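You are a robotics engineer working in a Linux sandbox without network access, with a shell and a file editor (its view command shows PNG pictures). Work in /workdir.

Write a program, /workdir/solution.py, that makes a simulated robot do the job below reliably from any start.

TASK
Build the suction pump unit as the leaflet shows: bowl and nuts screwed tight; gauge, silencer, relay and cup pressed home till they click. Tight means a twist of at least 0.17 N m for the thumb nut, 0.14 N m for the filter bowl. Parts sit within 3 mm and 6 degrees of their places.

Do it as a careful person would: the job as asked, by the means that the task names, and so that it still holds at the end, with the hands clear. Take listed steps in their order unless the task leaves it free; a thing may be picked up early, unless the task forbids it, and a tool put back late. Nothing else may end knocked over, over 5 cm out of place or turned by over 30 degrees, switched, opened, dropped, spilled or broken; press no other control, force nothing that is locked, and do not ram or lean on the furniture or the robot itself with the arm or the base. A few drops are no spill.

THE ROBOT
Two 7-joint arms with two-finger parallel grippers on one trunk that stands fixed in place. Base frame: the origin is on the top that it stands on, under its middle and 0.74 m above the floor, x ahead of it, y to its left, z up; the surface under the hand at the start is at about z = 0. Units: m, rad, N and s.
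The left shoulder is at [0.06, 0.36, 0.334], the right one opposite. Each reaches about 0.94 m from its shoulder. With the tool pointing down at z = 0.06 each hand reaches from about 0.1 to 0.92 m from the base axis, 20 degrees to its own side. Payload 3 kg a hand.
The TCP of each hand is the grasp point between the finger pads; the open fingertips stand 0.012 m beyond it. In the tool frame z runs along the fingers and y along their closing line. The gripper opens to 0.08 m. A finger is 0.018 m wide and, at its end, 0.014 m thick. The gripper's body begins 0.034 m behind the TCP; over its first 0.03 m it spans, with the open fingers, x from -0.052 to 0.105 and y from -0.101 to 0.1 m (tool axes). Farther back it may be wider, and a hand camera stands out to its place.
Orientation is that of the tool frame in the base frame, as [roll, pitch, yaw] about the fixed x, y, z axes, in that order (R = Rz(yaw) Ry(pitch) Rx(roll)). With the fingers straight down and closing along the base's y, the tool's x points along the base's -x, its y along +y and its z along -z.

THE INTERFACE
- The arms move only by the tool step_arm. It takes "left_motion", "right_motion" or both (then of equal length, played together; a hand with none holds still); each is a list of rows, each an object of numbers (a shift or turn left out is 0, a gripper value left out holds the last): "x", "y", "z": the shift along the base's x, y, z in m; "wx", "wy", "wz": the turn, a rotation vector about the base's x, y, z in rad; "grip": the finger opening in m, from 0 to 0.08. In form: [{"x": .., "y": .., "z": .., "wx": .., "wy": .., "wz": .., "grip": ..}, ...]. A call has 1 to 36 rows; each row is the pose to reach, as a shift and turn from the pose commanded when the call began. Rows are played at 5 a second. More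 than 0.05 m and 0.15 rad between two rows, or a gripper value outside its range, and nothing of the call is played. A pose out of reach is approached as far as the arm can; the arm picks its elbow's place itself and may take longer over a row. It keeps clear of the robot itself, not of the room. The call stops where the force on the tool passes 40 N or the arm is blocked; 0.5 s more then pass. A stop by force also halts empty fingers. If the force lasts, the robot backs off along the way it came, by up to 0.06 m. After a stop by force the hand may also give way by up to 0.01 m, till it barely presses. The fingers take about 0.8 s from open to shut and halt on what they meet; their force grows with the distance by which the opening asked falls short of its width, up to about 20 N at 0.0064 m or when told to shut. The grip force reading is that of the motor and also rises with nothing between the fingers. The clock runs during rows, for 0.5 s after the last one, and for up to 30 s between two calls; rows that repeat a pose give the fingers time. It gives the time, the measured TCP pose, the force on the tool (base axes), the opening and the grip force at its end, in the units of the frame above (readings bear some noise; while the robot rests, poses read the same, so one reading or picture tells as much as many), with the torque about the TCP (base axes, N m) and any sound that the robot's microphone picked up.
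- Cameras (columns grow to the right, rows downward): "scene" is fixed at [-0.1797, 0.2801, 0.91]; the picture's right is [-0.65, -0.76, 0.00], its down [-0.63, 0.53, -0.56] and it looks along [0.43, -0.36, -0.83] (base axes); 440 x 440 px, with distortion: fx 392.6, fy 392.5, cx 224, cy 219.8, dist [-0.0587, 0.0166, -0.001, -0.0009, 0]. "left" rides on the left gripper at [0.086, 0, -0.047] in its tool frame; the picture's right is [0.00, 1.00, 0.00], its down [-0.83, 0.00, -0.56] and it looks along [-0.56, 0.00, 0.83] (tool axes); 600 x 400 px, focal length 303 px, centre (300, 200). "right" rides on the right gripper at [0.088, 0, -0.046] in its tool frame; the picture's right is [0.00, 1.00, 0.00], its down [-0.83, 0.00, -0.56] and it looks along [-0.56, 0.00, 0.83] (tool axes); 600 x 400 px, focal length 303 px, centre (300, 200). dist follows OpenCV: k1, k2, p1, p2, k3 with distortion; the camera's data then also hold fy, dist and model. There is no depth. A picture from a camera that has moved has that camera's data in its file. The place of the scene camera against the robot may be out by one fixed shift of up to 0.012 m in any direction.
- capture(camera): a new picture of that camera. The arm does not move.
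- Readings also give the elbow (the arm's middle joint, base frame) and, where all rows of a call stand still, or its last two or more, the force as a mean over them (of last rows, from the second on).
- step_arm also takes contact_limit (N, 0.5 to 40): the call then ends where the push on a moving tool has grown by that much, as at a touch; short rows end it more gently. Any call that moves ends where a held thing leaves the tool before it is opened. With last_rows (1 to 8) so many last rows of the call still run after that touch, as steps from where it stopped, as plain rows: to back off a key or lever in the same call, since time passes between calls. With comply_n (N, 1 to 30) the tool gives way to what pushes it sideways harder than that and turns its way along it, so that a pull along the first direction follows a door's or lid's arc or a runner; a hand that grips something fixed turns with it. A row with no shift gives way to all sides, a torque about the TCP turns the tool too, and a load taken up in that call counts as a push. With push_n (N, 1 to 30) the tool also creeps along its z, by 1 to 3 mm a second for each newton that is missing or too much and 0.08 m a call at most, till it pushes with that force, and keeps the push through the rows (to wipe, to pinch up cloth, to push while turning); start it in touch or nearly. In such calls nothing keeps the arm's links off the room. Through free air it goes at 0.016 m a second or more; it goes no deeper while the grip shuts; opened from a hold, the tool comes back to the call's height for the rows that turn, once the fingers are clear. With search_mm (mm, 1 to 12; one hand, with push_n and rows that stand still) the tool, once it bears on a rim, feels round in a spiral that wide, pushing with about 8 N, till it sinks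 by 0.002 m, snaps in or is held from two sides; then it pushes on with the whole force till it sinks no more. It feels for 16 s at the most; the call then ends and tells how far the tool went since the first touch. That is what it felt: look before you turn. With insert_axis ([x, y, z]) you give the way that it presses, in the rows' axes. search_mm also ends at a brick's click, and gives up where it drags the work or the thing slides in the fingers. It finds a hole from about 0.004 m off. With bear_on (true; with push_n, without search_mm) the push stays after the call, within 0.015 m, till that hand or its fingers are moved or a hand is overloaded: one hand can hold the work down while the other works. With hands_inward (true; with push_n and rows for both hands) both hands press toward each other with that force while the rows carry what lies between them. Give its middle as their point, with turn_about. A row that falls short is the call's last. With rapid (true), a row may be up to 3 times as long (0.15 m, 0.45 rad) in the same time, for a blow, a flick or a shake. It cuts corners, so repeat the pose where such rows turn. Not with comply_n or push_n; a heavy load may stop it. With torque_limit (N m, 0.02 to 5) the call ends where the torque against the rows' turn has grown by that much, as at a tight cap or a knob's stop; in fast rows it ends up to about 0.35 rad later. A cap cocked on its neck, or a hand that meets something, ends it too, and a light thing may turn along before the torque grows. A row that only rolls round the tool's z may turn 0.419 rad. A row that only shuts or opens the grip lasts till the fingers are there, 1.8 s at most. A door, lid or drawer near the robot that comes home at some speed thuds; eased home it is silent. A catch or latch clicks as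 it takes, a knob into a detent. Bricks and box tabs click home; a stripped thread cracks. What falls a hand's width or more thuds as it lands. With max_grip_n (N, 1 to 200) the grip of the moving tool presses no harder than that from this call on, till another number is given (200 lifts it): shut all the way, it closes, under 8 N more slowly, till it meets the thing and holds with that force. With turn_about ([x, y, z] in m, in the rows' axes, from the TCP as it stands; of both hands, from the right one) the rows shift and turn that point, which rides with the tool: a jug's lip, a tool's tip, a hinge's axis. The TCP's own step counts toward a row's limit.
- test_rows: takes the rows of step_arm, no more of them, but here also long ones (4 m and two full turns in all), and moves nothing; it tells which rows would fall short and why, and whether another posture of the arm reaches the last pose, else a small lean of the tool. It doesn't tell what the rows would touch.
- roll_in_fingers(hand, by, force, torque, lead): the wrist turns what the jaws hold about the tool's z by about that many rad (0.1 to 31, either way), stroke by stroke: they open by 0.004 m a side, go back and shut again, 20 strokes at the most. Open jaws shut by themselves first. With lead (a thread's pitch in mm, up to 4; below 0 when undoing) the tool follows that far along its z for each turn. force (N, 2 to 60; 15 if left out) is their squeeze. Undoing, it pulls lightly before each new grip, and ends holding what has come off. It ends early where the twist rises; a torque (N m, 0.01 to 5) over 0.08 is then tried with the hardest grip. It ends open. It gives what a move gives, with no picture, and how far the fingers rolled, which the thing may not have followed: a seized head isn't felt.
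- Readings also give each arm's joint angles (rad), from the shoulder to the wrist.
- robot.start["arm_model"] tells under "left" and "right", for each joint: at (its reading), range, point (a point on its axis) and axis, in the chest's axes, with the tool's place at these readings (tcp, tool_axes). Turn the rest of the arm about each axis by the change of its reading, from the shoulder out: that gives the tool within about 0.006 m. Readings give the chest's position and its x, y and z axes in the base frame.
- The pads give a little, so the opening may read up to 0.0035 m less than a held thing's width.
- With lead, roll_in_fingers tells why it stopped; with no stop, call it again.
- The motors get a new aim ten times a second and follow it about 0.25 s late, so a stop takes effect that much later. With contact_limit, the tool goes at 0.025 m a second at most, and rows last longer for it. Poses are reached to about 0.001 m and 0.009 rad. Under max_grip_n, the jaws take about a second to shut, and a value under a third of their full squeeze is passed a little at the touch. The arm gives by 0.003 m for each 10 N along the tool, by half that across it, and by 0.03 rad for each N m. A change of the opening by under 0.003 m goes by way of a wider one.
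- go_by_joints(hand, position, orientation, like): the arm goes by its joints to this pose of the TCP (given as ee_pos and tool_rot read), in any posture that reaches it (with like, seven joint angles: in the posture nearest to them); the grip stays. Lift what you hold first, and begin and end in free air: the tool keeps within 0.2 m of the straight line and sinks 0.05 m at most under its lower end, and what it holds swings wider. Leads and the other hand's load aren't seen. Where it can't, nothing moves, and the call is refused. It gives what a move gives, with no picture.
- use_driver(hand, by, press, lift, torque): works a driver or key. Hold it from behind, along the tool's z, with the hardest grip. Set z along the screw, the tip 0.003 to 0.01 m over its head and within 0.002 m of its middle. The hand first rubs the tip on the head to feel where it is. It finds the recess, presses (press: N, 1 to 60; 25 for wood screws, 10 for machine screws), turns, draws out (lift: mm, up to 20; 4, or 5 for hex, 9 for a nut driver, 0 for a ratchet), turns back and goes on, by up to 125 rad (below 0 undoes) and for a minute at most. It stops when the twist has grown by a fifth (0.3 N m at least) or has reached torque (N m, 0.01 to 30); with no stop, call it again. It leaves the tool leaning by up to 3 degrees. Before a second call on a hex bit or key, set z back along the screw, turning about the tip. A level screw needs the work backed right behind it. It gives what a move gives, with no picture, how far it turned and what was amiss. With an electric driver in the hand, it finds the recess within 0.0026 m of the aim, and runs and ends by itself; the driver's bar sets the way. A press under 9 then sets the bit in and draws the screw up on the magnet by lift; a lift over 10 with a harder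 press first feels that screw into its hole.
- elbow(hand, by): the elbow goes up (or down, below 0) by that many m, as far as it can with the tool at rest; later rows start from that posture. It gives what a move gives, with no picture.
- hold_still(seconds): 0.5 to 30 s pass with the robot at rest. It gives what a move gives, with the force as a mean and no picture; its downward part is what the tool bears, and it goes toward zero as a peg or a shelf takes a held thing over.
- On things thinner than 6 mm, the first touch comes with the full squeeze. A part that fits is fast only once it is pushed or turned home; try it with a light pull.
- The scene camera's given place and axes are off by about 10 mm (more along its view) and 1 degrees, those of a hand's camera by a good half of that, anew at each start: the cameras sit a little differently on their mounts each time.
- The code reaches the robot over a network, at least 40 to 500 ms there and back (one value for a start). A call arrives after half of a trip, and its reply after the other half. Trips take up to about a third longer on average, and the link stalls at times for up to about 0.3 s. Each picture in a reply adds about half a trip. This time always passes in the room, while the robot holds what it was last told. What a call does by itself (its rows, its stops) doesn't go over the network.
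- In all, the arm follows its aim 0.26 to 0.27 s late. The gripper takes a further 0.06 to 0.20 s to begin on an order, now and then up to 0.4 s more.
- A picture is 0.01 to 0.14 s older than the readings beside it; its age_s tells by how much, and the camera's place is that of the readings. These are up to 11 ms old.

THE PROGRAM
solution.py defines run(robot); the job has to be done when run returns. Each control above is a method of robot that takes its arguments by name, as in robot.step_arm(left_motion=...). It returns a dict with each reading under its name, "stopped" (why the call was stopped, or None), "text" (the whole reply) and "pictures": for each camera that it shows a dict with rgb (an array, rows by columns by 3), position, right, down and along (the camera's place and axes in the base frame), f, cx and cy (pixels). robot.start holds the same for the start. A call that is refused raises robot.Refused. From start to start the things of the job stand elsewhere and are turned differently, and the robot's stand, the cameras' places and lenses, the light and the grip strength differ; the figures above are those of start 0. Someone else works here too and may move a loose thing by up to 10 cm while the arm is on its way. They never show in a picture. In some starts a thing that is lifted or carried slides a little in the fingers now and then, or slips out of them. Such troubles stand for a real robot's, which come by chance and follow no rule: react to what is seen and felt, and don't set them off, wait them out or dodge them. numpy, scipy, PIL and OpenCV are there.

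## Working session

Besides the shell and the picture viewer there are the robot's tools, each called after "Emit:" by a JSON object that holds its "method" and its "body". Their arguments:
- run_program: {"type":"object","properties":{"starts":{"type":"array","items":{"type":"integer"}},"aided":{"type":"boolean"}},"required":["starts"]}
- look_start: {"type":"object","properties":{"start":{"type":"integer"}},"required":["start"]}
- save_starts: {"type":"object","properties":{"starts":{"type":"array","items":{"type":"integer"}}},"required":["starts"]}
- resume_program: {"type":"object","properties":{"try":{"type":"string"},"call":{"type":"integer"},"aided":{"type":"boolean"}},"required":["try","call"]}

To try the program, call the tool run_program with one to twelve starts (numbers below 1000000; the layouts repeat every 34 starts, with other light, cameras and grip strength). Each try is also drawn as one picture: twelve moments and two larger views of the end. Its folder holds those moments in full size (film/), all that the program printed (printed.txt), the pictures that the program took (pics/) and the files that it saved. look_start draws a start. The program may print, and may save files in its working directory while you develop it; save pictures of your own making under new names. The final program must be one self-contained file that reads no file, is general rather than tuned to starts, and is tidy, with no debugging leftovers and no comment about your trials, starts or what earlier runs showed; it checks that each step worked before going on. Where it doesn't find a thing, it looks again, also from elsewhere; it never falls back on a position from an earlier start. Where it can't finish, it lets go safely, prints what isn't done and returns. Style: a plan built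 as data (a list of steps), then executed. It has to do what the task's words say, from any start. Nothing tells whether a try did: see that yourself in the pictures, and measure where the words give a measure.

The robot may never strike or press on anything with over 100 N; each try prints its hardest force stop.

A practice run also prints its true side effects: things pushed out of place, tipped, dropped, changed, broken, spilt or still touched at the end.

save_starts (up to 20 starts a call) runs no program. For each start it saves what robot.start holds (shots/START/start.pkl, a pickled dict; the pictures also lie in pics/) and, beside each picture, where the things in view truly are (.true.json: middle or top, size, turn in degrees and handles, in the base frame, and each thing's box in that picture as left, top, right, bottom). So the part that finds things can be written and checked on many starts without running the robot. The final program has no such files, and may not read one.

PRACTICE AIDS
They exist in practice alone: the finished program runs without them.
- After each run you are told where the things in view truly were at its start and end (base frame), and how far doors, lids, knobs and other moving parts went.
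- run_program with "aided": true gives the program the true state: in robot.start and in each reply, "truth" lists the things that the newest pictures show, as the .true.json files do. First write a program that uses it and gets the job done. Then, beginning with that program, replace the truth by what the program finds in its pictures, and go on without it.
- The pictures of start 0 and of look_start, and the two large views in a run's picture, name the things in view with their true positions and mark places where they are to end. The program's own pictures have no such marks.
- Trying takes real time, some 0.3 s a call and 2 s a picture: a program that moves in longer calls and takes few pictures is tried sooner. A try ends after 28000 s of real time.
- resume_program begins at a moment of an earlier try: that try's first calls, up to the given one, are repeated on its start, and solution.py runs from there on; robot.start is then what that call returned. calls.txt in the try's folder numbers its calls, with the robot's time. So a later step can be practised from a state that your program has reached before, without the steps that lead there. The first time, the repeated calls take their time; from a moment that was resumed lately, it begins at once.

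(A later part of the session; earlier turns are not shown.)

```bash
cd /workdir && cat src/a_geometry.py src/b_shapes.py
```

```text
"""Builds the suction pump unit with two arms.

The hand cameras find the work by fitting shape models to the edges and colours in their pictures.
Every move is checked against a model of the room, and every step of PLAN is checked before the next.
Lengths are in metres, except in the shape tables, which are in millimetres.
"""
from collections import Counter
from dataclasses import dataclass, field
from functools import cache, cached_property, lru_cache, partial
from itertools import product
from operator import itemgetter

import cv2
import numpy as np
from scipy.spatial import cKDTree
from scipy.spatial.transform import Rotation

MM = 0.001
QUARTER = np.pi / 2
UP = np.array([0.0, 0.0, 1.0])
DOWN = np.diag([-1.0, 1.0, -1.0])
inv = np.linalg.inv
first = itemgetter(0)


class Trouble(Exception):
    """Something that was tried did not work."""


# ---------------------------------------------------------------- poses

def norm(v):
    return np.sqrt(np.einsum('...i,...i', v, v))


def unit(v):
    v = np.asarray(v, float)
    return v / np.maximum(norm(v), 1e-12)[..., None]


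def turn(axis, angle):
    """Rotation about the x, y or z axis (0, 1, 2), for one angle or an array of angles."""
    angle = np.asarray(angle, float)
    i, j = (axis + 1) % 3, (axis + 2) % 3
    m = np.zeros(angle.shape + (3, 3))
    m[..., axis, axis] = 1
    m[..., i, i] = m[..., j, j] = np.cos(angle)
    m[..., j, i] = np.sin(angle)
    m[..., i, j] = -m[..., j, i]
    return m


def frame(rot=np.eye(3), pos=(0, 0, 0)):
    """Homogeneous poses from rotations and positions."""
    rot, pos = np.asarray(rot, float), np.asarray(pos, float)
    m = np.zeros(np.broadcast_shapes(rot.shape[:-2], pos.shape[:-1]) + (4, 4))
    m[..., :3, :3], m[..., :3, 3], m[..., 3, 3] = rot, pos, 1
    return m


def shift(*pos):
    return frame(pos=pos[0] if len(pos) == 1 else pos)


def spin(angle):
    return frame(turn(2, angle))


def apply(pose, points):
    """Points carried by one pose, or by each of an array of poses."""
    origin = pose[..., None, :3, 3] if pose.ndim > 2 else pose[:3, 3]
    return np.asarray(points) @ np.swapaxes(pose[..., :3, :3], -1, -2) + origin


def rotvec(rot):
    return Rotation.from_matrix(rot).as_rotvec()


def rotmat(vec):
    return Rotation.from_rotvec(vec).as_matrix()


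def euler(pose):
    """Roll, pitch and yaw about the fixed axes."""
    yaw = np.arctan2(pose[1, 0], pose[0, 0])
    rest = turn(2, -yaw) @ pose[:3, :3]
    return [float(np.arctan2(-rest[1, 2], rest[1, 1])), float(np.arctan2(-rest[2, 0], rest[0, 0])), float(yaw)]


def angle_between(a, b):
    return np.arccos(np.clip((unit(a) * unit(b)).sum(-1), -1, 1))


def about(point, rot):
    """A rotation, or an array of them, about a point."""
    return frame(rot, point) @ shift(-np.asarray(point))


def lattice(*axes):
    return np.array(list(product(*axes)), float)


def ticks(reach, step):
    return np.arange(-round(reach / step), round(reach / step) + 1) * step


def swing(a, b):
    """The shortest rotation that takes direction a to direction b."""
    axis = np.cross(a, b)
    if norm(axis) < 1e-9:
        axis = np.cross(a, [0.6, 0.8, 0.0])
    return rotmat(unit(axis) * angle_between(a, b))


def between(a, b, t):
    """Poses at the fractions t of the straight way from pose a to pose b."""
    t = np.asarray(t, float)[:, None]
    rot = rotmat(t * rotvec(b[:3, :3] @ a[:3, :3].T)) @ a[:3, :3]
    return frame(rot, a[:3, 3] + t * (b[:3, 3] - a[:3, 3]))


def spread(weights, count):
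    """Evenly spaced marks along pieces of these lengths: each mark's piece and its fraction of that piece."""
    ends = np.cumsum(weights)
    marks = (np.arange(count) + 0.5) * ends[-1] / count
    which = np.searchsorted(ends, marks)
    return which, (1 - (ends[which] - marks) / weights[which])[:, None]


# ---------------------------------------------------------------- shapes

@dataclass
class Solid:
    """A convex piece between a lower and an upper ring of corners.

    Smooth sides and a soft upper rim show as edges only in outline, and a seamless lower rim never does.
    """
    lower: np.ndarray
    upper: np.ndarray
    paint: str
    smooth: bool = False
    soft: bool = False
    seamless: bool = False


def rod(radius, z0, z1, paint='grey', at=(0, 0), flare=None, sides=None, phase=0.0, soft=False):
    """An upright cylinder, a cone that flares to another radius, or a prism with so many sides."""
    n = sides or int(np.clip(2 * round(0.8 * radius), 12, 28))
    t = phase + 2 * np.pi * np.arange(n) / n
    ring = np.c_[np.cos(t), np.sin(t)] * (1 if sides else 1 + (np.pi / n) ** 2 / 3)
    lower = np.c_[ring * radius + at, np.full(n, z0)]
    upper = np.c_[ring * (flare or radius) + at, np.full(n, z1)]
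    return Solid(lower * MM, upper * MM, paint, not sides, soft, bool(flare))


def slab(x0, x1, y0, y1, z0, z1, paint='grey'):
    ring = np.array([[x0, y0], [x1, y0], [x1, y1], [x0, y1]], float)
    return Solid(np.c_[ring, np.full(4, z0)] * MM, np.c_[ring, np.full(4, z1)] * MM, paint)


def block(width, depth, z0, z1, paint, at=(0, 0)):
    return slab(at[0] - width / 2, at[0] + width / 2, at[1] - depth / 2, at[1] + depth / 2, z0, z1, paint)


def mouth(radius, z, at=(0, 0), paint='hole'):
    """The opening of a hole, drawn as a thin disc on the face."""
    return rod(radius, z - 0.03, z + 0.03, paint, at)


class Shape:
    """A rigid body made of convex solids, with its edges, its faces and points on its surface."""

    def __init__(self, *solids, spacing=0.004):
        self.solids = solids
        self.planes, self.bounds = [], []
        edges, skin, normals, paints = [], [], [], []
        for k, s in enumerate(solids):
            n = len(s.lower)
            low, high = np.roll(s.lower, -1, 0), np.roll(s.upper, -1, 0)
            sides = unit(np.cross(low - s.lower, s.upper - s.lower))
            ends = unit([np.cross(s.lower[2] - s.lower[0], s.lower[1] - s.lower[0]),
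                         np.cross(s.upper[1] - s.upper[0], s.upper[2] - s.upper[0])])
            faces = np.vstack([sides, ends])
            anchors = np.vstack([s.lower, s.lower[0], s.upper[0]])
            self.planes.append(np.c_[faces, -(faces * anchors).sum(1)].astype(np.float32))
            corners = np.vstack([s.lower, s.upper])
            self.bounds.append((corners.mean(0), norm(corners - corners.mean(0)).max()))
            for i in range(n):
                edges += [(s.lower[i], s.upper[i], sides[i - 1], sides[i], s.smooth, k),
                          (s.upper[i], high[i], ends[1], sides[i], s.soft, k)]
                if not s.seamless:
                    edges.append((s.lower[i], low[i], ends[0], sides[i], False, k))
                for *quad, normal in ((s.lower[i], low[i], s.upper[i], high[i], sides[i]),
                                      (s.lower[i], low[i], s.lower.mean(0), s.lower.mean(0), ends[0]),
                                      (s.upper[i], high[i], s.upper.mean(0), s.upper.mean(0), ends[1])):
                    points = self._patch(*quad, spacing)
                    skin.append(points)
                    normals += [normal] * len(points)
                    paints += [s.paint] * len(points)
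        self.tail, self.head, self.face_a, self.face_b, self.smooth, self.owner = map(np.array, zip(*edges))
        skin = np.vstack(skin)
        outer = self.distance(skin) > -1e-5
        self.skin, self.normals, self.paints = skin[outer], np.array(normals)[outer], np.array(paints)[outer]
        self.corners = np.vstack([np.vstack([s.lower, s.upper]) for s in solids])
        rims = [a + np.linspace(0, 1, int(norm(b - a) / spacing) + 2)[1:-1, None] * (b - a)
                for a, b in zip(self.tail, self.head)]
        cloud = np.vstack([self.corners, self.skin] + rims)
        self.cloud = cloud[np.unique(np.rint(cloud * 4 / spacing), axis=0, return_index=True)[1]]
        self.middle = (self.corners.min(0) + self.corners.max(0)) / 2
        self.radius = norm(self.corners - self.middle).max()

    @staticmethod
    def _patch(a, b, c, d, spacing):
        rows = max(1, round(norm(c + d - a - b) / 2 / spacing))
        points = []
        for v in (np.arange(rows) + 0.5) / rows:
            left, right = a + v * (c - a), b + v * (d - b)
            count = max(1, round(norm(right - left) / spacing))
            points.append(left + ((np.arange(count) + 0.5) / count)[:, None] * (right - left))
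        return np.vstack(points)

    def centre_of(self, paint):
        """The middle of the faces of one paint, or of the whole surface if it has none."""
        return np.average(self.skin, 0, (self.paints == paint) + 1e-6)

    def edges_from(self, eye):
        """The edges that face an eye: sharp ones, and the outlines of round faces."""
        a, b = (((eye - self.tail) * face).sum(1) > 0 for face in (self.face_a, self.face_b))
        return np.flatnonzero(np.where(self.smooth, a != b, a | b))

    def distance(self, points):
        """Distance of points from the body: below zero inside, never more than the true one outside."""
        flat = points.reshape(-1, 3).T.astype(np.float32)
        nearest = [(planes[:, :3] @ flat + planes[:, 3:]).max(0) for planes in self.planes]
        return np.min(nearest, 0).reshape(points.shape[:-1])

    def hides(self, eyes, points, slack=0.0004):
        """Whether the body lies between each point and its eye."""
        rays = eyes - points
        length = norm(rays)
        rays, points = (rays / length[:, None]).astype(np.float32), points.astype(np.float32)
        hidden = np.zeros(len(points), bool)
        for (centre, radius), planes in zip(self.bounds, self.planes):
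            offset = centre - points
            miss = (offset * offset).sum(1) - np.maximum((offset * rays).sum(1), 0) ** 2
            near = np.flatnonzero((miss < radius ** 2) & ~hidden)
            if len(near):
                rate = planes[:, :3] @ rays[near].T
                cut = -(planes[:, :3] @ points[near].T + planes[:, 3:] + 2e-5) / np.where(rate == 0, 1e-9, rate)
                enter = np.where(rate < 0, cut, slack).max(0).clip(slack)
                hidden[near] = enter < np.minimum(np.where(rate >= 0, cut, 9).min(0), length[near])
        return hidden


@dataclass(eq=False)
class Thing:
    """A shape at a pose."""
    name: str
    shape: Shape
    pose: np.ndarray = field(default_factory=frame)

    @property
    def centre(self):
        return apply(self.pose, self.shape.middle)

    @property
    def axis(self):
        return self.pose[:3, 2]

    @property
    def bottom(self):
        return apply(self.pose, self.shape.corners)[:, 2].min()

    def cloud(self):
        return apply(self.pose, self.shape.cloud)

    def distance(self, points):
        return self.shape.distance(apply(inv(self.pose), points))

    def hides(self, eyes, points):
        back = inv(self.pose)
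        return self.shape.hides(apply(back, eyes), apply(back, points))

    def at(self, pose):
        return Thing(self.name, self.shape, pose)


# ---------------------------------------------------------------- the kit

def corner_guides(at, inner, thick, length, z0, z1):
    a, b, c = inner, inner + thick, inner + thick - length
    return [slab(*sorted((at[0] + sx * x0, at[0] + sx * b)), *sorted((at[1] + sy * y0, at[1] + sy * b)), z0, z1, 'dark')
            for sx, sy in product((-1, 1), (-1, 1)) for x0, y0 in ((a, c), (c, a))]


NEST, STUD_A, STUD_B, VENT, SOCKET = (-50, 42), (-100, 42), (0, 42), (52, 42), (97.4, 42)
BARB, PORT, FILTER, VALVE = (-98, -42), (-45, -42), (24, -42), (92, -42)
HEX = np.pi / 6
CHASSIS = Shape(
    block(240, 150, 0, 8, 'slate'), slab(-115.7, 115.7, -64, -20, 8, 25.5, 'steel'),
    rod(8.9, 25.5, 33.3, 'blue', PORT), mouth(4.5, 33.3, PORT),
    rod(12.8, 25.5, 32.5, 'steel', FILTER), rod(3.4, 32.5, 48, 'brass', FILTER),
    block(29.6, 29.6, 25.5, 36.6, 'brass', VALVE), rod(4.4, 36.6, 65.7, 'steel', VALVE),
    rod(2.9, 65.7, 81.5, 'steel', VALVE),
    rod(8, 25.5, 33.2, 'brass', BARB, sides=6, phase=HEX), rod(2.9, 33.2, 42, 'brass', BARB),
    rod(9, 8, 27.3, 'brass', VENT, sides=6, phase=HEX), rod(7, 27.3, 31.6, 'blue', VENT), mouth(3.3, 31.6, VENT),
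    *[s for at in (STUD_A, STUD_B) for s in (rod(5.8, 8, 45.9, 'brass', at, sides=6, phase=HEX),
                                             rod(2.9, 45.9, 63.3, 'steel', at))],
    *corner_guides(NEST, 21.3, 3.6, 12.7, 8, 27),
    block(35.3, 35.3, 8, 14, 'dark', SOCKET), *corner_guides(SOCKET, 14.7, 2.95, 13.3, 14, 24.2))
LARGE_BOARD = Shape(block(200, 250, 0, 8, 'wood'), *[block(8, 52, 8, 20, 'wood', (x, 85)) for x in (-34, 34)])
SMALL_BOARD = Shape(block(150, 230, 0, 8, 'wood'), rod(2.5, 8, 16, 'wood', (44, -79)),
                    *[s for x in (-42.4, 44.7) for s in (rod(9.3, 8, 28, 'wood', (x, 78)), mouth(4, 28, (x, 78)))])
PANEL = Shape(slab(0, 100, 0, 460, 0, 12, 'wood'), slab(1, 74, 17, 83, 12, 62, 'steel'), slab(1, 74, 107, 173, 12, 62, 'steel'),
              slab(1, 72, 195, 455, 12, 66, 'hole'), rod(19, 62, 78, 'dark', (50, 50)),
              rod(15.5, 62, 104, 'amber', (50, 140), soft=True), spacing=0.008)


def on_leaflet(corners, paint, below=-0.1, above=0.1):
    """A patch of the leaflet's sloping face, from its corners across and up that face."""
    ring = np.array(corners, float)
    face = frame(turn(0, np.radians(57)), (0, -107, 0))
    return Solid(*[apply(face, np.c_[ring, np.full(len(ring), z)]) * MM for z in (below, above)], paint)


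def printed(u0, u1, v0, v1, paint='any', *heights):
    return on_leaflet([(u0, v0), (u1, v0), (u1, v1), (u0, v1)], paint, *heights)


LEAFLET = Shape(printed(-250, 250, 0, 368, 'grey', -2, 0), printed(86, 212, 45, 92, 'hole'), printed(86, 212, 15, 44),
                on_leaflet([(-98, 37), (19, 15), (37, 57), (-75, 80)], 'hole'),
                *[printed(-242, 242, v - 0.8, v + 0.8) for v in (8, 109, 211)],
                *[printed(u - 0.8, u + 0.8, *v) for u, *v in (
                    (-242, 8, 312), (-121, 8, 312), (0, 109, 312), (60.5, 8, 109), (121, 109, 312), (242, 8, 312))],
                spacing=0.008)
LEAFLET_STAND = Shape(Solid(slab(-254, 254, -109, 112, 0, 0).lower, slab(-254, 254, 92, 112, 0, 312).upper, 'grey'),
                      spacing=1)


@dataclass(eq=False)
class Kind:
    """A kind of part.

    marks: the paints that it is spotted by, each with the least and the greatest radius of its patch.
    holds: where the fingers may close on it, the best first: height, width and, if any, spin in degrees.
    tilts: the tilts of its axis that it may be found at, in degrees.
    sides: how many turns about its axis look alike; 0 if it is round.
    flips: whether its two ends are alike.
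    perch: how far above the boards it is kept.
    """
    shape: Shape
    marks: dict
    holds: list
    tilts: tuple = (0, 25, 50, 70, 90, 110, 180)
    sides: int = 0
    flips: bool = False
    perch: float = 0


KINDS = {
    'rubber pad': Kind(
        Shape(block(39.6, 39.6, 0, 12, 'red')), {'red': (5, 26)}, [(8.5, 39.6)], (0, 20, 45, 90), 4, True),
    'vacuum pump': Kind(
        Shape(block(39.8, 39.8, 0, 21.4, 'grey'), rod(13.9, 21.4, 54, 'steel', soft=True),
              rod(11.8, 54, 56.6, 'dark', soft=True), rod(3.4, 56.6, 59.5, 'dark', soft=True)),
        {'dark': (3, 15)}, [(43, 27.8), (43, 27.8, 30), (43, 27.8, 60), (10, 39.8)], (0, 15, 90, 110), 4),
    'clamp plate': Kind(
        Shape(block(123.8, 45.6, 0, 5, 'blue'),
              *[mouth(radius, z, (x, 0), 'any') for radius, x in ((15, 0), (4.1, 50), (4.1, -50)) for z in (0, 5)]),
        {'blue': (8, 26)}, [(2.5, 45.6)], (0,), 2, True, 16),
    'thumb nut': Kind(
        Shape(rod(6.6, 0, 4.2, 'brass'), rod(11.6, 4.2, 13, 'brass'), mouth(3.2, 0), mouth(3.2, 13), spacing=0.003),
        {'brass': (3.5, 16)}, [(10, 23.2)], (0, 20, 40, 65, 90, 120, 150, 180)),
    'valve coil': Kind(
        Shape(rod(13.9, 0, 30, 'dark'), mouth(5, 0), mouth(5, 30)),
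        {'dark': (9, 22)}, [(19, 27.8), (25, 27.8), (6, 27.8)], (0, 20, 70, 90), flips=True),
    'filter element': Kind(
        Shape(rod(9.4, 0, 30, 'cream'), mouth(4.5, 0, paint='any'), mouth(4.5, 30, paint='any')),
        {'white': (2, 12)}, [(19, 18.8), (25, 18.8), (6, 18.8)], (0, 20, 70, 90), flips=True),
    'filter bowl': Kind(
        Shape(rod(17.8, 0, 11, 'dark'), rod(17.5, 11, 44, 'glass', soft=True),
              rod(17.5, 44, 47.6, 'glass', flare=14.4, soft=True)),
        {'glass': (7, 22)}, [(34, 35), (22, 35), (9, 35.5)], (0, 15, 75, 90, 105, 180)),
    'vacuum gauge': Kind(
        Shape(rod(1.8, 0, 1.7, 'brass', flare=3.7, soft=True), rod(3.7, 1.7, 16.4, 'brass', flare=3.7),
              rod(7.5, 16.4, 24, 'brass'), rod(19.2, 24, 25.6, 'dark', flare=20.8, soft=True),
              rod(20.8, 25.6, 40.7, 'dark', flare=20.8, soft=True), mouth(19.1, 40.9, paint='white')),
        {'dark': (4, 24), 'white': (7, 22)}, [(33, 41.6), (5, 7.4)], (0, 20, 38, 55, 72, 90, 160, 180)),
    'bronze silencer': Kind(
        Shape(rod(1.3, 0, 2.1, 'brass', flare=2.8, soft=True), rod(2.8, 2.1, 16, 'brass', flare=2.8),
              rod(7.8, 16, 40, 'bronze', soft=True), rod(7.8, 40, 44, 'bronze', flare=4.9, soft=True), spacing=0.003),
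        {'bronze': (4, 11)}, [(30, 15.6), (36, 15.6), (19, 15.6), (14, 15.6)], (0, 60, 75, 90, 105, 180)),
    'relay': Kind(
        Shape(block(25.4, 25.4, 0, 31.6, 'orange')),
        {'orange': (7, 22)}, [(21, 25.4), (26, 25.4), (6, 25.4)], (0, 20, 45, 70, 90), 4, True),
    'suction cup': Kind(
        Shape(rod(7.4, 0, 12.7, 'sky', soft=True), rod(7.4, 12.7, 17, 'sky', flare=11.9),
              rod(11.9, 17, 20.5, 'sky', flare=7.3), rod(7.3, 20.5, 28, 'sky', flare=13.5), spacing=0.003),
        {'sky': (4, 16)}, [(24, 27), (3, 14.8)], (0, 25, 55, 72, 90, 160, 180))}
```

```bash
cd /workdir && cat src/c_arms.py src/d1_edges.py
```

```text
# ---------------------------------------------------------------- the arms' geometry

HANDS = ('right', 'left')
OTHER = {'left': 'right', 'right': 'left'}
BASES = {'left': np.array([0.06, 0.36, 0.0]), 'right': np.array([0.06, -0.36, 0.0])}
LINKS = [frame(turn(0, twist * QUARTER), (a, 0, 0)) @ shift(0, 0, d) for twist, a, d in (
    (0, 0, 0.334), (-1, 0, 0), (1, 0, 0.316), (1, 0.0825, 0), (-1, -0.0825, 0.384), (1, 0, 0), (1, 0.088, 0))]
TOOL = frame(turn(2, np.pi), (0, 0, 0.207))
# Joint angle = reading * sign + offset.
JOINT_SIGNS = {'left': np.array([-1, 1, -1, -1, -1, -1, -1]), 'right': np.array([1, 1, 1, -1, 1, -1, 1])}
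JOINT_OFFSETS = np.array([0, 0, 0, 0, 0, np.pi, 0])

# Balls that cover each link: link, x, y, z, radius.
BALLS = np.array([
    (0, 0, -75, 0, 57), (0, 0, -20, 0, 60), (0, 0, -15, -70, 62), (0, 0, 0, -120, 60), (0, 0, 0, -170, 60),
    (1, 0, 0, 20, 60), (1, 0, 0, 75, 57), (1, 0, -70, 20, 62), (1, 0, -120, 0, 60), (1, 0, -170, 0, 58),
    (2, 0, 0, -100, 60), (2, 20, 10, -55, 60), (2, 82, 60, 0, 55), (2, 70, 25, -10, 58),
    (3, 0, 0, 20, 57), (3, 0, 0, 60, 55), (3, -50, 40, 20, 60), (3, -82, 95, 0, 60),
    (4, 0, 0, -230, 60), (4, 0, 30, -190, 52), (4, 0, 70, -140, 37), (4, 0, 80, -100, 36), (4, 0, 85, -55, 40),
    (4, 0, 80, 0, 52), (4, 0, 35, 0, 52),
    (5, 0, 0, 5, 52), (5, 45, 10, 0, 52), (5, 88, 40, 0, 50), (5, 88, -15, 0, 48),
    (6, 0, 0, 75, 48), (6, 0, 65, 82, 27), (6, 0, -65, 88, 20)], float)
BALL_LINKS, BALL_CENTRES, BALL_RADII = BALLS[:, 0].astype(int), BALLS[:, 1:4] * MM, BALLS[:, 4] * MM
HAND_BALLS = np.array([(0, y, -64, 42) for y in (-75, -25, 25, 75)] + [
    (92, 0, -54, 26), (50, 0, -75, 22), (-35, 0, -63, 32), (0, 35, -10, 32), (0, -35, -10, 32)]) * MM
# The hand as boxes in the tool frame: x0, x1, y0, y1, z0, z1. A finger's y counts from its pad.
PALM_BOXES = [(-23, 23, -102, 102, -100, -34), (-31, 31, -45, 45, -100, -70), (-52, -20, -19, 19, -83, -42),
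              (73, 107, -15, 15, -72, -35), (20, 80, -7, 7, -95, -58)]
FINGER_BOXES = [(-9, 9, 0, 14, -5, 12), (-9, 9, 4, 18, -11, -5), (-10, 10, 9, 22, -18, -11), (-10.5, 10.5, 10, 26, -34, -18)]
WRIST_BOXES = [(-44, 44, -44, 44, -215, -100), (-28, 28, -92, -40, -150, -98), (-20, 20, 40, 85, -135, -100)]
POLE = Thing('pole', Shape(
    Solid(rod(22, 100, 100, at=(-14, 0), sides=8).lower, rod(30, 900, 900, at=(-155, 0), sides=8).lower, 'dark'),
    slab(-210, -70, -90, 90, 780, 1100, 'dark'), rod(54, 0, 45, 'grey', (-8, 0), sides=12),
    rod(48, 45, 80, 'dark', (-8, 0), sides=8), slab(-125, 64, -30, 30, 72, 110, 'dark'), spacing=1))
FEET = Thing('feet', Shape(*[s for y in (-360, 360) for s in (
    rod(80, 0, 140, 'white', (58, y), flare=62, sides=12),
    slab(-96, 58, y - 96, y + 96, 0, 20), slab(-75, 58, y - 82, y + 82, 20, 95))], spacing=1))
RESTS = {hand: np.array([[swivel, -0.6, 0, -2.0, 0, 1.5, 0], [swivel, -0.5, 0, -2.2, 0, 1.7, 0]])
         for hand, swivel in (('left', 0.6), ('right', 0.0))}


def forward(hand, q):
    """The poses of the seven links and of the tool, for one posture or an array of postures."""
    q = np.asarray(q, float)
    pose, poses = shift(BASES[hand]), []
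    for k, link in enumerate(LINKS):
        pose = pose @ link @ spin(q[..., k])
        poses.append(pose)
    return np.stack(poses + [pose @ TOOL], -3)


def inverse(hand, pose, q7):
    """The two postures that reach a tool pose for each angle of the last joint; NaN where there is none."""
    wrist = pose @ inv(TOOL) @ spin(-q7) @ inv(LINKS[6])
    to_shoulder = BASES[hand] + LINKS[0][:3, 3] - wrist[..., :3, 3]
    offset, upper, fore = LINKS[3][0, 3], -LINKS[2][1, 3], LINKS[4][1, 3]
    a, b = np.hypot(upper, offset), np.hypot(fore, offset)
    with np.errstate(invalid='ignore'):
        q4 = (np.arccos((a * a + b * b - norm(to_shoulder) ** 2) / (2 * a * b))
              + np.arctan2(upper, offset) + np.arctan2(fore, offset) - 2 * np.pi)
        in4 = turn(2, -q4) @ [-offset, -upper, 0] - [-offset, fore, 0]
        in6 = np.einsum('...ji,...j->...i', wrist[..., :3, :3], to_shoulder)
        spread = np.arccos(in4[..., 1] / norm(in6[..., :2]))
    postures = []
    for side in (1, -1):
        q6 = (np.arctan2(in6[..., 0], in6[..., 1]) + side * spread + 1) % (2 * np.pi) - 1
        r5 = wrist[..., :3, :3] @ turn(2, -q6) @ turn(0, -QUARTER)
        in5 = np.einsum('...ji,...j->...i', r5, to_shoulder) * np.sign(in4[..., :1])
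        q5 = np.arctan2(-in5[..., 1], in5[..., 0])
        r3 = r5 @ turn(2, -q5) @ turn(0, QUARTER) @ turn(2, -q4) @ turn(0, -QUARTER)
        for lean in (1, -1):
            q1 = np.arctan2(lean * r3[..., 1, 2], lean * r3[..., 0, 2])
            q2 = lean * np.arccos(np.clip(r3[..., 2, 2], -1, 1))
            q3 = np.arctan2(lean * r3[..., 2, 1], -lean * r3[..., 2, 0])
            postures.append(np.stack([q1, q2, q3, q4, q5, q6, q7 + 0 * q1], -1))
    return np.stack(postures, -2)


def follow(hand, q, poses):
    """The postures along a row of tool poses when the joints move as little as they can."""
    q, postures = np.array(q, float), []
    for pose in poses:
        for _ in range(3):
            links = forward(hand, q)
            axes, tool = links[:7, :3, 2], links[7]
            jacobian = np.hstack([np.cross(axes, tool[:3, 3] - links[:7, :3, 3]), axes]).T
            miss = np.r_[pose[:3, 3] - tool[:3, 3], rotvec(pose[:3, :3] @ tool[:3, :3].T)]
            q = q + jacobian.T @ np.linalg.solve(jacobian @ jacobian.T + 1e-4 * np.eye(6), miss)
        postures.append(q if norm(miss[:3]) < 0.003 else q * np.nan)
    return np.array(postures)


def link_balls(links):
    carriers = links[..., BALL_LINKS, :, :]
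    return np.einsum('...bij,bj->...bi', carriers[..., :3, :3], BALL_CENTRES) + carriers[..., :3, 3]


def hand_boxes(opening, fingers_only=False):
    boxes = [] if fingers_only else list(PALM_BOXES)
    half = opening / 2 / MM
    for x0, x1, y0, y1, z0, z1 in FINGER_BOXES:
        boxes += [(x0, x1, half + y0, half + y1, z0, z1), (x0, x1, -half - y1, -half - y0, z0, z1)]
    return np.array(boxes).reshape(-1, 3, 2) * MM


def box_points(boxes, spacing):
    """Points along the edges of boxes."""
    points = []
    for box in boxes:
        ticks = [np.linspace(low, high, int((high - low) / spacing) + 2) for low, high in box]
        grid = np.stack(np.meshgrid(*ticks), -1).reshape(-1, 3)
        points.append(grid[(grid[:, :, None] == box).any(2).sum(1) >= 2])
    return np.vstack(points)


@cache
def hand_model(opening):
    boxes = hand_boxes(opening)
    return boxes, box_points(boxes, 0.03)


def box_distance(boxes, points):
    """Signed distance from points to the nearest of some boxes."""
    middles, halves = (a.astype(np.float32)[..., None] for a in (boxes.mean(2), np.diff(boxes)[..., 0] / 2))
    flat, nearest = np.ascontiguousarray(points.reshape(-1, 3).T, np.float32), []
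    for at in range(0, flat.shape[1] + 1, 2000):
        beyond = np.abs(flat[:, at:at + 2000] - middles) - halves
        nearest.append((np.sqrt((np.maximum(beyond, 0) ** 2).sum(1)) + np.minimum(beyond.max(1), 0)).min(0))
    return np.hstack(nearest).reshape(points.shape[:-1])


def arm_balls(hand, q):
    """Centres and radii of balls that cover an arm with its hand."""
    links = forward(hand, q)
    return np.vstack([link_balls(links), apply(links[7], HAND_BALLS[:, :3])]), np.r_[BALL_RADII, HAND_BALLS[:, 3]]


class Space:
    """What one arm has to keep clear of: furniture, the things on the table, the other arm and itself.

    Gaps to the robot's own body are counted short, since its controls insist on more room there.
    """

    def __init__(self, hand, limits, furniture, things, other_q, shunned=()):
        self.hand, self.limits, self.furniture, self.shunned = hand, limits, furniture, shunned
        self.points = np.vstack([t.cloud() for t in things] + [np.full((1, 3), 9.0)]).astype(np.float32)
        self.points = self.points[self.points[:, 2] > 0.002]
        cells = np.unique(np.rint(self.points[self.points[:, 2] > 0.015] / 0.01) @ [1e6, 1e3, 1], return_index=True)[1]
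        self.tree = cKDTree(self.points[self.points[:, 2] > 0.015][cells])
        self.balls, self.radii = arm_balls(OTHER[hand], other_q)

    def hand_gap(self, poses, opening, load=None, reach=0.04):
        """The room round the hand, and round a load given as points in the tool frame, at each tool pose."""
        boxes, probes = hand_model(round(opening, 3))
        if load is not None:
            bounds = np.stack([load.min(0), load.max(0)], -1)[None]
            boxes, probes = np.vstack([boxes, bounds]), np.vstack([probes, box_points(bounds, 0.03)])
        probes, back = apply(poses, probes), inv(poses).astype(np.float32)
        low, high = probes.min(1) - reach, probes.max(1) + reach
        gap = np.minimum(reach, probes[..., 2].min(1))
        for thing, margin in [(t, 0) for t in self.furniture] + [(POLE, 0.002), (FEET, 0.026)]:
            near = (gap > -0.002) & (thing.distance((low + high) / 2) < norm(high - low) / 2)
            if near.any():
                gap[near] = np.minimum(gap[near], thing.distance(probes[near]).min(1) - margin)
        near = (norm(self.balls - poses[:, None, :3, 3]) < 0.3).any(0)
        if near.any():
            gap = np.minimum(gap, (box_distance(boxes, apply(back, self.balls[near])) - self.radii[near]).min(1) - 0.025)
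        live = np.flatnonzero((low[:, 2] < 0.1) & (gap > -0.002))
        for part in np.array_split(live, len(live) // 24 + 1) if len(live) else ():
            near = self.points[((self.points > low[part].min(0)) & (self.points < high[part].max(0))).all(1)]
            x, y, z = local = np.swapaxes(back[part, :3, :3] @ near.T + back[part, :3, 3:], 0, 1)
            below = boxes[len(PALM_BOXES):, :, 1].max(0) + reach
            k, point = np.nonzero((z < reach - 0.034) | (z < below[2]) & (np.abs(y) < below[1])
                                  & (np.abs(x) < np.abs(boxes[len(PALM_BOXES):, 0]).max() + reach))
            np.minimum.at(gap, part[k], box_distance(boxes, local[:, k, point].T))
        return gap

    def arm_gap(self, q):
        """The room round the arm's links in each posture."""
        links = forward(self.hand, q)
        balls = link_balls(links)
        free, far, near, inner = BALL_LINKS >= 2, BALL_LINKS >= 4, BALL_LINKS <= 1, BALL_LINKS <= 3
        gaps = [balls[:, free, 2] - BALL_RADII[free],
                self.tree.query(balls[:, far], distance_upper_bound=0.1)[0] - BALL_RADII[far] - 0.003,
                POLE.distance(balls[:, free]) - BALL_RADII[free],
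                FEET.distance(balls[:, far]) - BALL_RADII[far] - 0.035,
                (norm(balls[:, :, None] - self.balls) - self.radii).min(2) - BALL_RADII - 0.01,
                (norm(balls[:, far, None] - balls[:, None, near]) - BALL_RADII[near]).min(2) - BALL_RADII[far] - 0.005,
                box_distance(hand_boxes(0.08), apply(inv(links[:, 7]), balls[:, inner])) - BALL_RADII[inner] - 0.015]
        return np.hstack(gaps + [t.distance(balls[:, free]) - BALL_RADII[free] for t in self.furniture]).min(1)

    def joint_room(self, q):
        return np.nan_to_num(np.minimum(q - self.limits[0], self.limits[1] - q), nan=-1).min(-1)

    def strain(self, q):
        """How awkward each posture is: twisted, folded, stretched, near a joint's end or like one that was refused."""
        room = np.minimum(q - self.limits[0], self.limits[1] - q)
        tight = np.maximum(0, 1 - room / [0.4, 0.3, 0.4, 0.3, 0.4, 0.4, 0.4])
        twist = q ** 2 @ [0.03, 0, 0.3, 0, 0.15, 0, 0.01]
        refused = sum(5.0 * (np.abs(q - other).max(-1) < 0.3) for other in self.shunned)
        return twist + 2 * (tight ** 2).sum(-1) + 4 * np.maximum(0, q[..., 3] + 0.9) ** 2 + refused

    def solutions(self, poses, step=0.1):
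        """All postures within the joints' range that reach some tool poses, each with its pose's index."""
        q7 = np.arange(self.limits[0, 6] + 0.05, self.limits[1, 6] - 0.05, step)
        q = inverse(self.hand, poses[:, None], q7).reshape(len(poses), 4 * len(q7), 7)
        which, k = np.nonzero(self.joint_room(q) > 0.04)
        return which, q[which, k]

    def choices(self, which, q, costs, margin=0.012):
        """The cheapest postures with the links in the clear, all unlike each other: cost, pose's index, posture."""
        costs, found, kept = costs + self.strain(q), [], []
        order = np.argsort(costs)[:min(400, np.isfinite(costs).sum())]
        for at in range(0, len(order), 50):
            part = order[at:at + 50]
            found += [(costs[k] + 2 * max(0, 1 - gap / 0.05) ** 2, which[k], q[k])
                      for k, gap in zip(part, self.arm_gap(q[part])) if gap > margin]
            if len(found) > 40:
                break
        for choice in sorted(found, key=first):
            if all(np.abs(choice[2] - other[2]).max() > 0.22 for other in kept):
                kept.append(choice)
        return kept

    def roomier(self, q, opening, load):
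        """A posture near q from which the hand can swing off safely: q itself, unless the hand is close to something."""
        poses = shift(0.025 * np.vstack([np.zeros(3), np.eye(3), -np.eye(3)[:2]])) @ forward(self.hand, q)[7]
        gaps = self.hand_gap(poses, opening, load)
        for k in np.argsort(-gaps) if gaps[0] < 0.012 else ():
            aside = follow(self.hand, q, poses[[k]])
            if gaps[k] > gaps[0] + 0.004 and self.joint_room(aside[0]) > 0.05 and self.arm_gap(aside)[0] > 0.012:
                return aside[0]
        return q

    def route(self, start, goal, opening, load=None):
        """Postures to pass on the way from start to goal, the goal included; None where there is no way."""
        def slack(q):
            hand = self.hand_gap(forward(self.hand, q)[:, 7], opening, load)
            return np.minimum(hand - 0.03, self.arm_gap(q) - 0.02)

        ends = np.array([start, goal])
        allowed = np.minimum(slack(ends), 0) - 0.002

        def clear(a, b):
            q = np.linspace(a, b, int(np.abs(b - a).max() / 0.05) + 2)
            away = np.abs(q[:, None] - ends).max(2)
            need = np.minimum((allowed + 0.02 * np.maximum(away - 0.3, 0)).min(1), 0)
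            return all((slack(q[k::4]) >= need[k::4]).all() for k in (2, 0, 1, 3) if len(q) > k)

        if clear(start, goal):
            return [goal]
        random = np.random.default_rng(0)
        trees = [[[start]], [[goal]]]
        lifted = [follow(self.hand, q, shift(np.outer([0.04, 0.08, 0.12], UP)) @ forward(self.hand, q)[7])[-1]
                  for q in ends]
        for attempt in range(120):
            side = attempt % 2
            tree = trees[side]
            if attempt < 2:
                path, via = tree[0], lifted[side]
            else:
                path = tree[random.integers(len(tree))]
                via = path[-1] + random.uniform(0, 0.7) * (ends[1 - side] - path[-1]) + random.normal(0, 0.3, 7)
                via[1] -= 0.15
            if self.joint_room(via) < 0.08 or slack(via[None])[0] < 0 or not clear(path[-1], via):
                continue
            tree.append(path + [via])
            for far in sorted(trees[1 - side], key=lambda p: len(p) + norm(p[-1] - via))[:3]:
                if clear(via, far[-1]):
                    way = tree[-1] + far[::-1]
                    return (way[::-1] if side else way)[1:]
        return None


# ---------------------------------------------------------------- pictures

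MOUNT = frame(np.array([[0, 1, 0], [-0.8266, 0, -0.563], [-0.563, 0, 0.8266]]).T, (0.087, 0, -0.0465))


def sample(image, uv):
    """Bilinear samples of an image at points of any array shape."""
    flat = (uv.reshape(-1, 2) - 0.5).astype(np.float32)
    padded = np.vstack([flat, np.zeros((-len(flat) % 512 or 512, 2), np.float32)]).reshape(-1, 512, 2)
    values = cv2.remap(image, padded, None, cv2.INTER_LINEAR, borderMode=cv2.BORDER_REPLICATE)
    return values.reshape((-1,) + image.shape[2:])[:len(flat)].reshape(uv.shape[:-1] + image.shape[2:])


@dataclass(eq=False)
class Camera:
    """What has been learnt about a hand camera: its pose in the tool frame and its colour cast.

    Its anchor is a match of the hand's own pads, which ties that pose down at close range.
    """
    hand: str
    mount: np.ndarray
    greys: list = field(default_factory=list)
    anchor: object = None


def given_pose(picture):
    axes = np.array([picture['right'], picture['down'], picture['along']], float).T
    return frame(Rotation.from_matrix(axes).as_matrix(), picture['position'])


class View:
    """One picture of a hand camera, with the tool's pose and opening at that time."""

    def __init__(self, picture, camera, tool, opening):
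        self.picture, self.camera, self.tool, self.opening = picture, camera, tool, opening
        self.rgb = np.asarray(picture['rgb'], np.uint8)
        self.focal, self.centre = picture['f'], np.array([picture['cx'], picture['cy']])
        self.size = np.array(self.rgb.shape[1::-1])
        self.fine = cv2.GaussianBlur(self.rgb.astype(np.uint16) * 256, (0, 0), 0.6)
        self.fingers = [Thing('fingers', finger_shape(round(opening, 4)), tool)]
        camera.greys.append(grey_of(self.rgb))

    @property
    def pose(self):
        return self.tool @ self.camera.mount

    @property
    def eye(self):
        return self.pose[:3, 3]

    def project(self, points):
        local = (points - self.eye) @ self.pose[:3, :3]
        return local[..., :2] / np.maximum(local[..., 2:], 1e-4) * self.focal + self.centre

    def rays(self, uv):
        flat = (np.asarray(uv, float) - self.centre) / self.focal
        return unit(np.concatenate([flat, np.ones(flat.shape[:-1] + (1,))], -1)) @ self.pose[:3, :3].T

    def on_level(self, uv, z):
        rays = self.rays(uv)
        return self.eye + rays * ((z - self.eye[2]) / np.minimum(rays[..., 2:], -1e-3))

    def shows(self, points, occluders=(), border=3):
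        """Whether each point is in the picture and hidden neither by the fingers nor by the occluders."""
        uv = self.project(points)
        seen = ((uv > border) & (uv < self.size - border)).all(-1)
        for thing in (*self.fingers, *occluders):
            index = np.flatnonzero(seen)
            if len(index):
                seen[index] = ~thing.hides(self.eye, points[index])
        return seen


@cache
def finger_shape(opening):
    boxes = hand_boxes(opening, fingers_only=True) / MM + [-1.5, 1.5]
    return Shape(*[slab(*box.ravel()) for box in boxes], spacing=1)


# ---------------------------------------------------------------- fitting shapes to edges

FREE, FLAT, FIXED = np.ones(6), np.array([1, 1, 0, 0, 0, 1]), np.zeros(6)


def outline(view, thing, occluders=(), pitch=3.0):
    """Points on the edges of a thing that the view shows, and the edges' directions, in the thing's frame."""
    shape = thing.shape
    index = shape.edges_from(apply(inv(thing.pose), view.eye))
    tail, head = shape.tail[index], shape.head[index]
    length = np.minimum(norm(view.project(apply(thing.pose, head)) - view.project(apply(thing.pose, tail))), 500)
    which, t = spread(length, int(length.sum() / pitch) + 1)
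    points = tail[which] + t * (head - tail)[which]
    seen = view.shows(apply(thing.pose, points), (thing, *occluders))
    return points[seen], unit(head - tail)[which][seen], index[which][seen]


def across(view, points, directions):
    """Pixel places of edge points, and the edges' normals there."""
    uv = view.project(points)
    tangent = unit(view.project(points + MM * directions) - uv)
    return uv, tangent[..., ::-1] * [-1, 1]


def contrast(a, b):
    """How clearly two colours differ, from 0 to 1."""
    step = norm(a - b) / (6 + np.minimum(norm(a), norm(b)) * 0.025)
    return step ** 2 / (1 + step ** 2)


def find_edges(view, uv, normal, reach):
    """For each point the offset along its normal to the likeliest edge, and that edge's weight."""
    count = int(2 * reach) + 3
    offsets = np.arange(-count, count + 1) * 0.5
    line = sample(view.fine, uv[:, None] + offsets[:, None] * normal[:, None]) / np.float32(256)
    rise, offsets = norm(line[:, 2:] - line[:, :-2]), offsets[2:-2]
    before, peak, after = rise[:, :-2], rise[:, 1:-1], rise[:, 2:]
    weight = contrast(line[:, 4:], line[:, :-4]) * ((peak >= before) & (peak > after))
    best = (weight * (1 + 0.15 * np.log1p(peak)) * np.exp(-(offsets / reach) ** 2)).argmax(1)
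    pick = np.arange(len(uv)), best
    nudge = (before[pick] - after[pick]) / np.minimum(before[pick] - 2 * peak[pick] + after[pick], -1e-6) / 4
    return offsets[best] + np.clip(nudge, -0.25, 0.25), weight[pick]


class Match:
    """Points on a thing's edges, each paired with the edge line that a picture shows near it."""

    def __init__(self, view, thing, reach, occluders=(), pitch=3.0):
        self.view, self.reach = view, reach
        self.points, directions, self.edges = outline(view, thing, occluders, pitch)
        uv, self.normal = across(view, apply(thing.pose, self.points), directions @ thing.pose[:3, :3].T)
        self.miss, self.weight = find_edges(view, uv, self.normal, reach)
        self.line = (uv * self.normal).sum(1) + self.miss

    def equations(self, pose):
        """The points at a pose, their pixel shifts per metre of motion, their misses and robust weights."""
        view, points = self.view, apply(pose, self.points)
        local = (points - view.eye) @ view.pose[:3, :3]
        lean = (self.normal * local[:, :2]).sum(1) / local[:, 2]
        slope = (np.c_[self.normal, -lean] * view.focal / local[:, 2:]) @ view.pose[:3, :3].T
        miss = self.line - (view.project(points) * self.normal).sum(1)
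        return points, slope, miss, self.weight / (1 + (miss / (0.4 * self.reach)) ** 2)


def nudged(pose, twist, pivot):
    """A pose shifted by twist[:3] and turned by twist[3:] about a pivot."""
    return frame(rotmat(twist[3:]), pivot + twist[:3]) @ shift(-pivot) @ pose


def solve(thing, matches, freedom=FREE, cameras=(), prior=None):
    """One Gauss-Newton step for a thing's pose, and for the mounts of the cameras named.

    A prior is a pose that the thing is believed to have, the spread of its six coordinates, and their axes.
    """
    size = 6 + 6 * len(cameras)
    stiffness, pull = np.diag([4e4] * 3 + [20.0] * 3 + [1e3] * (size - 6)), np.zeros(size)
    terms = [(match, thing.pose, freedom, 1) for match in matches]
    for match, pose, free, trust in terms + [(c.anchor, c.anchor.view.tool, FIXED, 40) for c in cameras]:
        points, slope, miss, weight = match.equations(pose)
        rows, view, weight = np.zeros((len(miss), size)), match.view, trust * weight
        rows[:, :6] = np.c_[slope, np.cross(points - thing.centre, slope)] * free
        if view.camera in cameras:
            at, axes = 6 + 6 * cameras.index(view.camera), view.pose[:3, :3]
            rows[:, at:at + 6] = -np.c_[slope @ axes, np.cross(points - view.eye, slope) @ axes]
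        stiffness += rows.T @ (rows * weight[:, None])
        pull += rows.T @ (weight * miss)
    if prior is not None:
        belief, axes = thing.at(prior[0]), np.kron(np.eye(2), prior[2])
        firmness = axes @ np.diag(9 * freedom / np.square(prior[1])) @ axes.T
        stiffness[:6, :6] += firmness
        pull[:6] += firmness @ np.r_[belief.centre - thing.centre, rotvec(belief.pose[:3, :3] @ thing.pose[:3, :3].T)]
    step = np.linalg.solve(stiffness, pull).reshape(-1, 6)
    for camera, twist in zip(cameras, step[1:]):
        camera.mount = camera.mount @ frame(rotmat(twist[3:]), twist[:3])
    return thing.at(nudged(thing.pose, step[0], thing.centre))


def fit(thing, views, reaches=(4, 3, 2, 1.5), freedom=FREE, occluders=(), cameras=(), prior=None):
    """A thing moved so that its edges lie on those in the pictures."""
    for reach in reaches:
        matches = [Match(view, thing, reach, occluders) for view in views]
        for _ in range(2):
            thing = solve(thing, matches, freedom, cameras, prior)
    return thing
```

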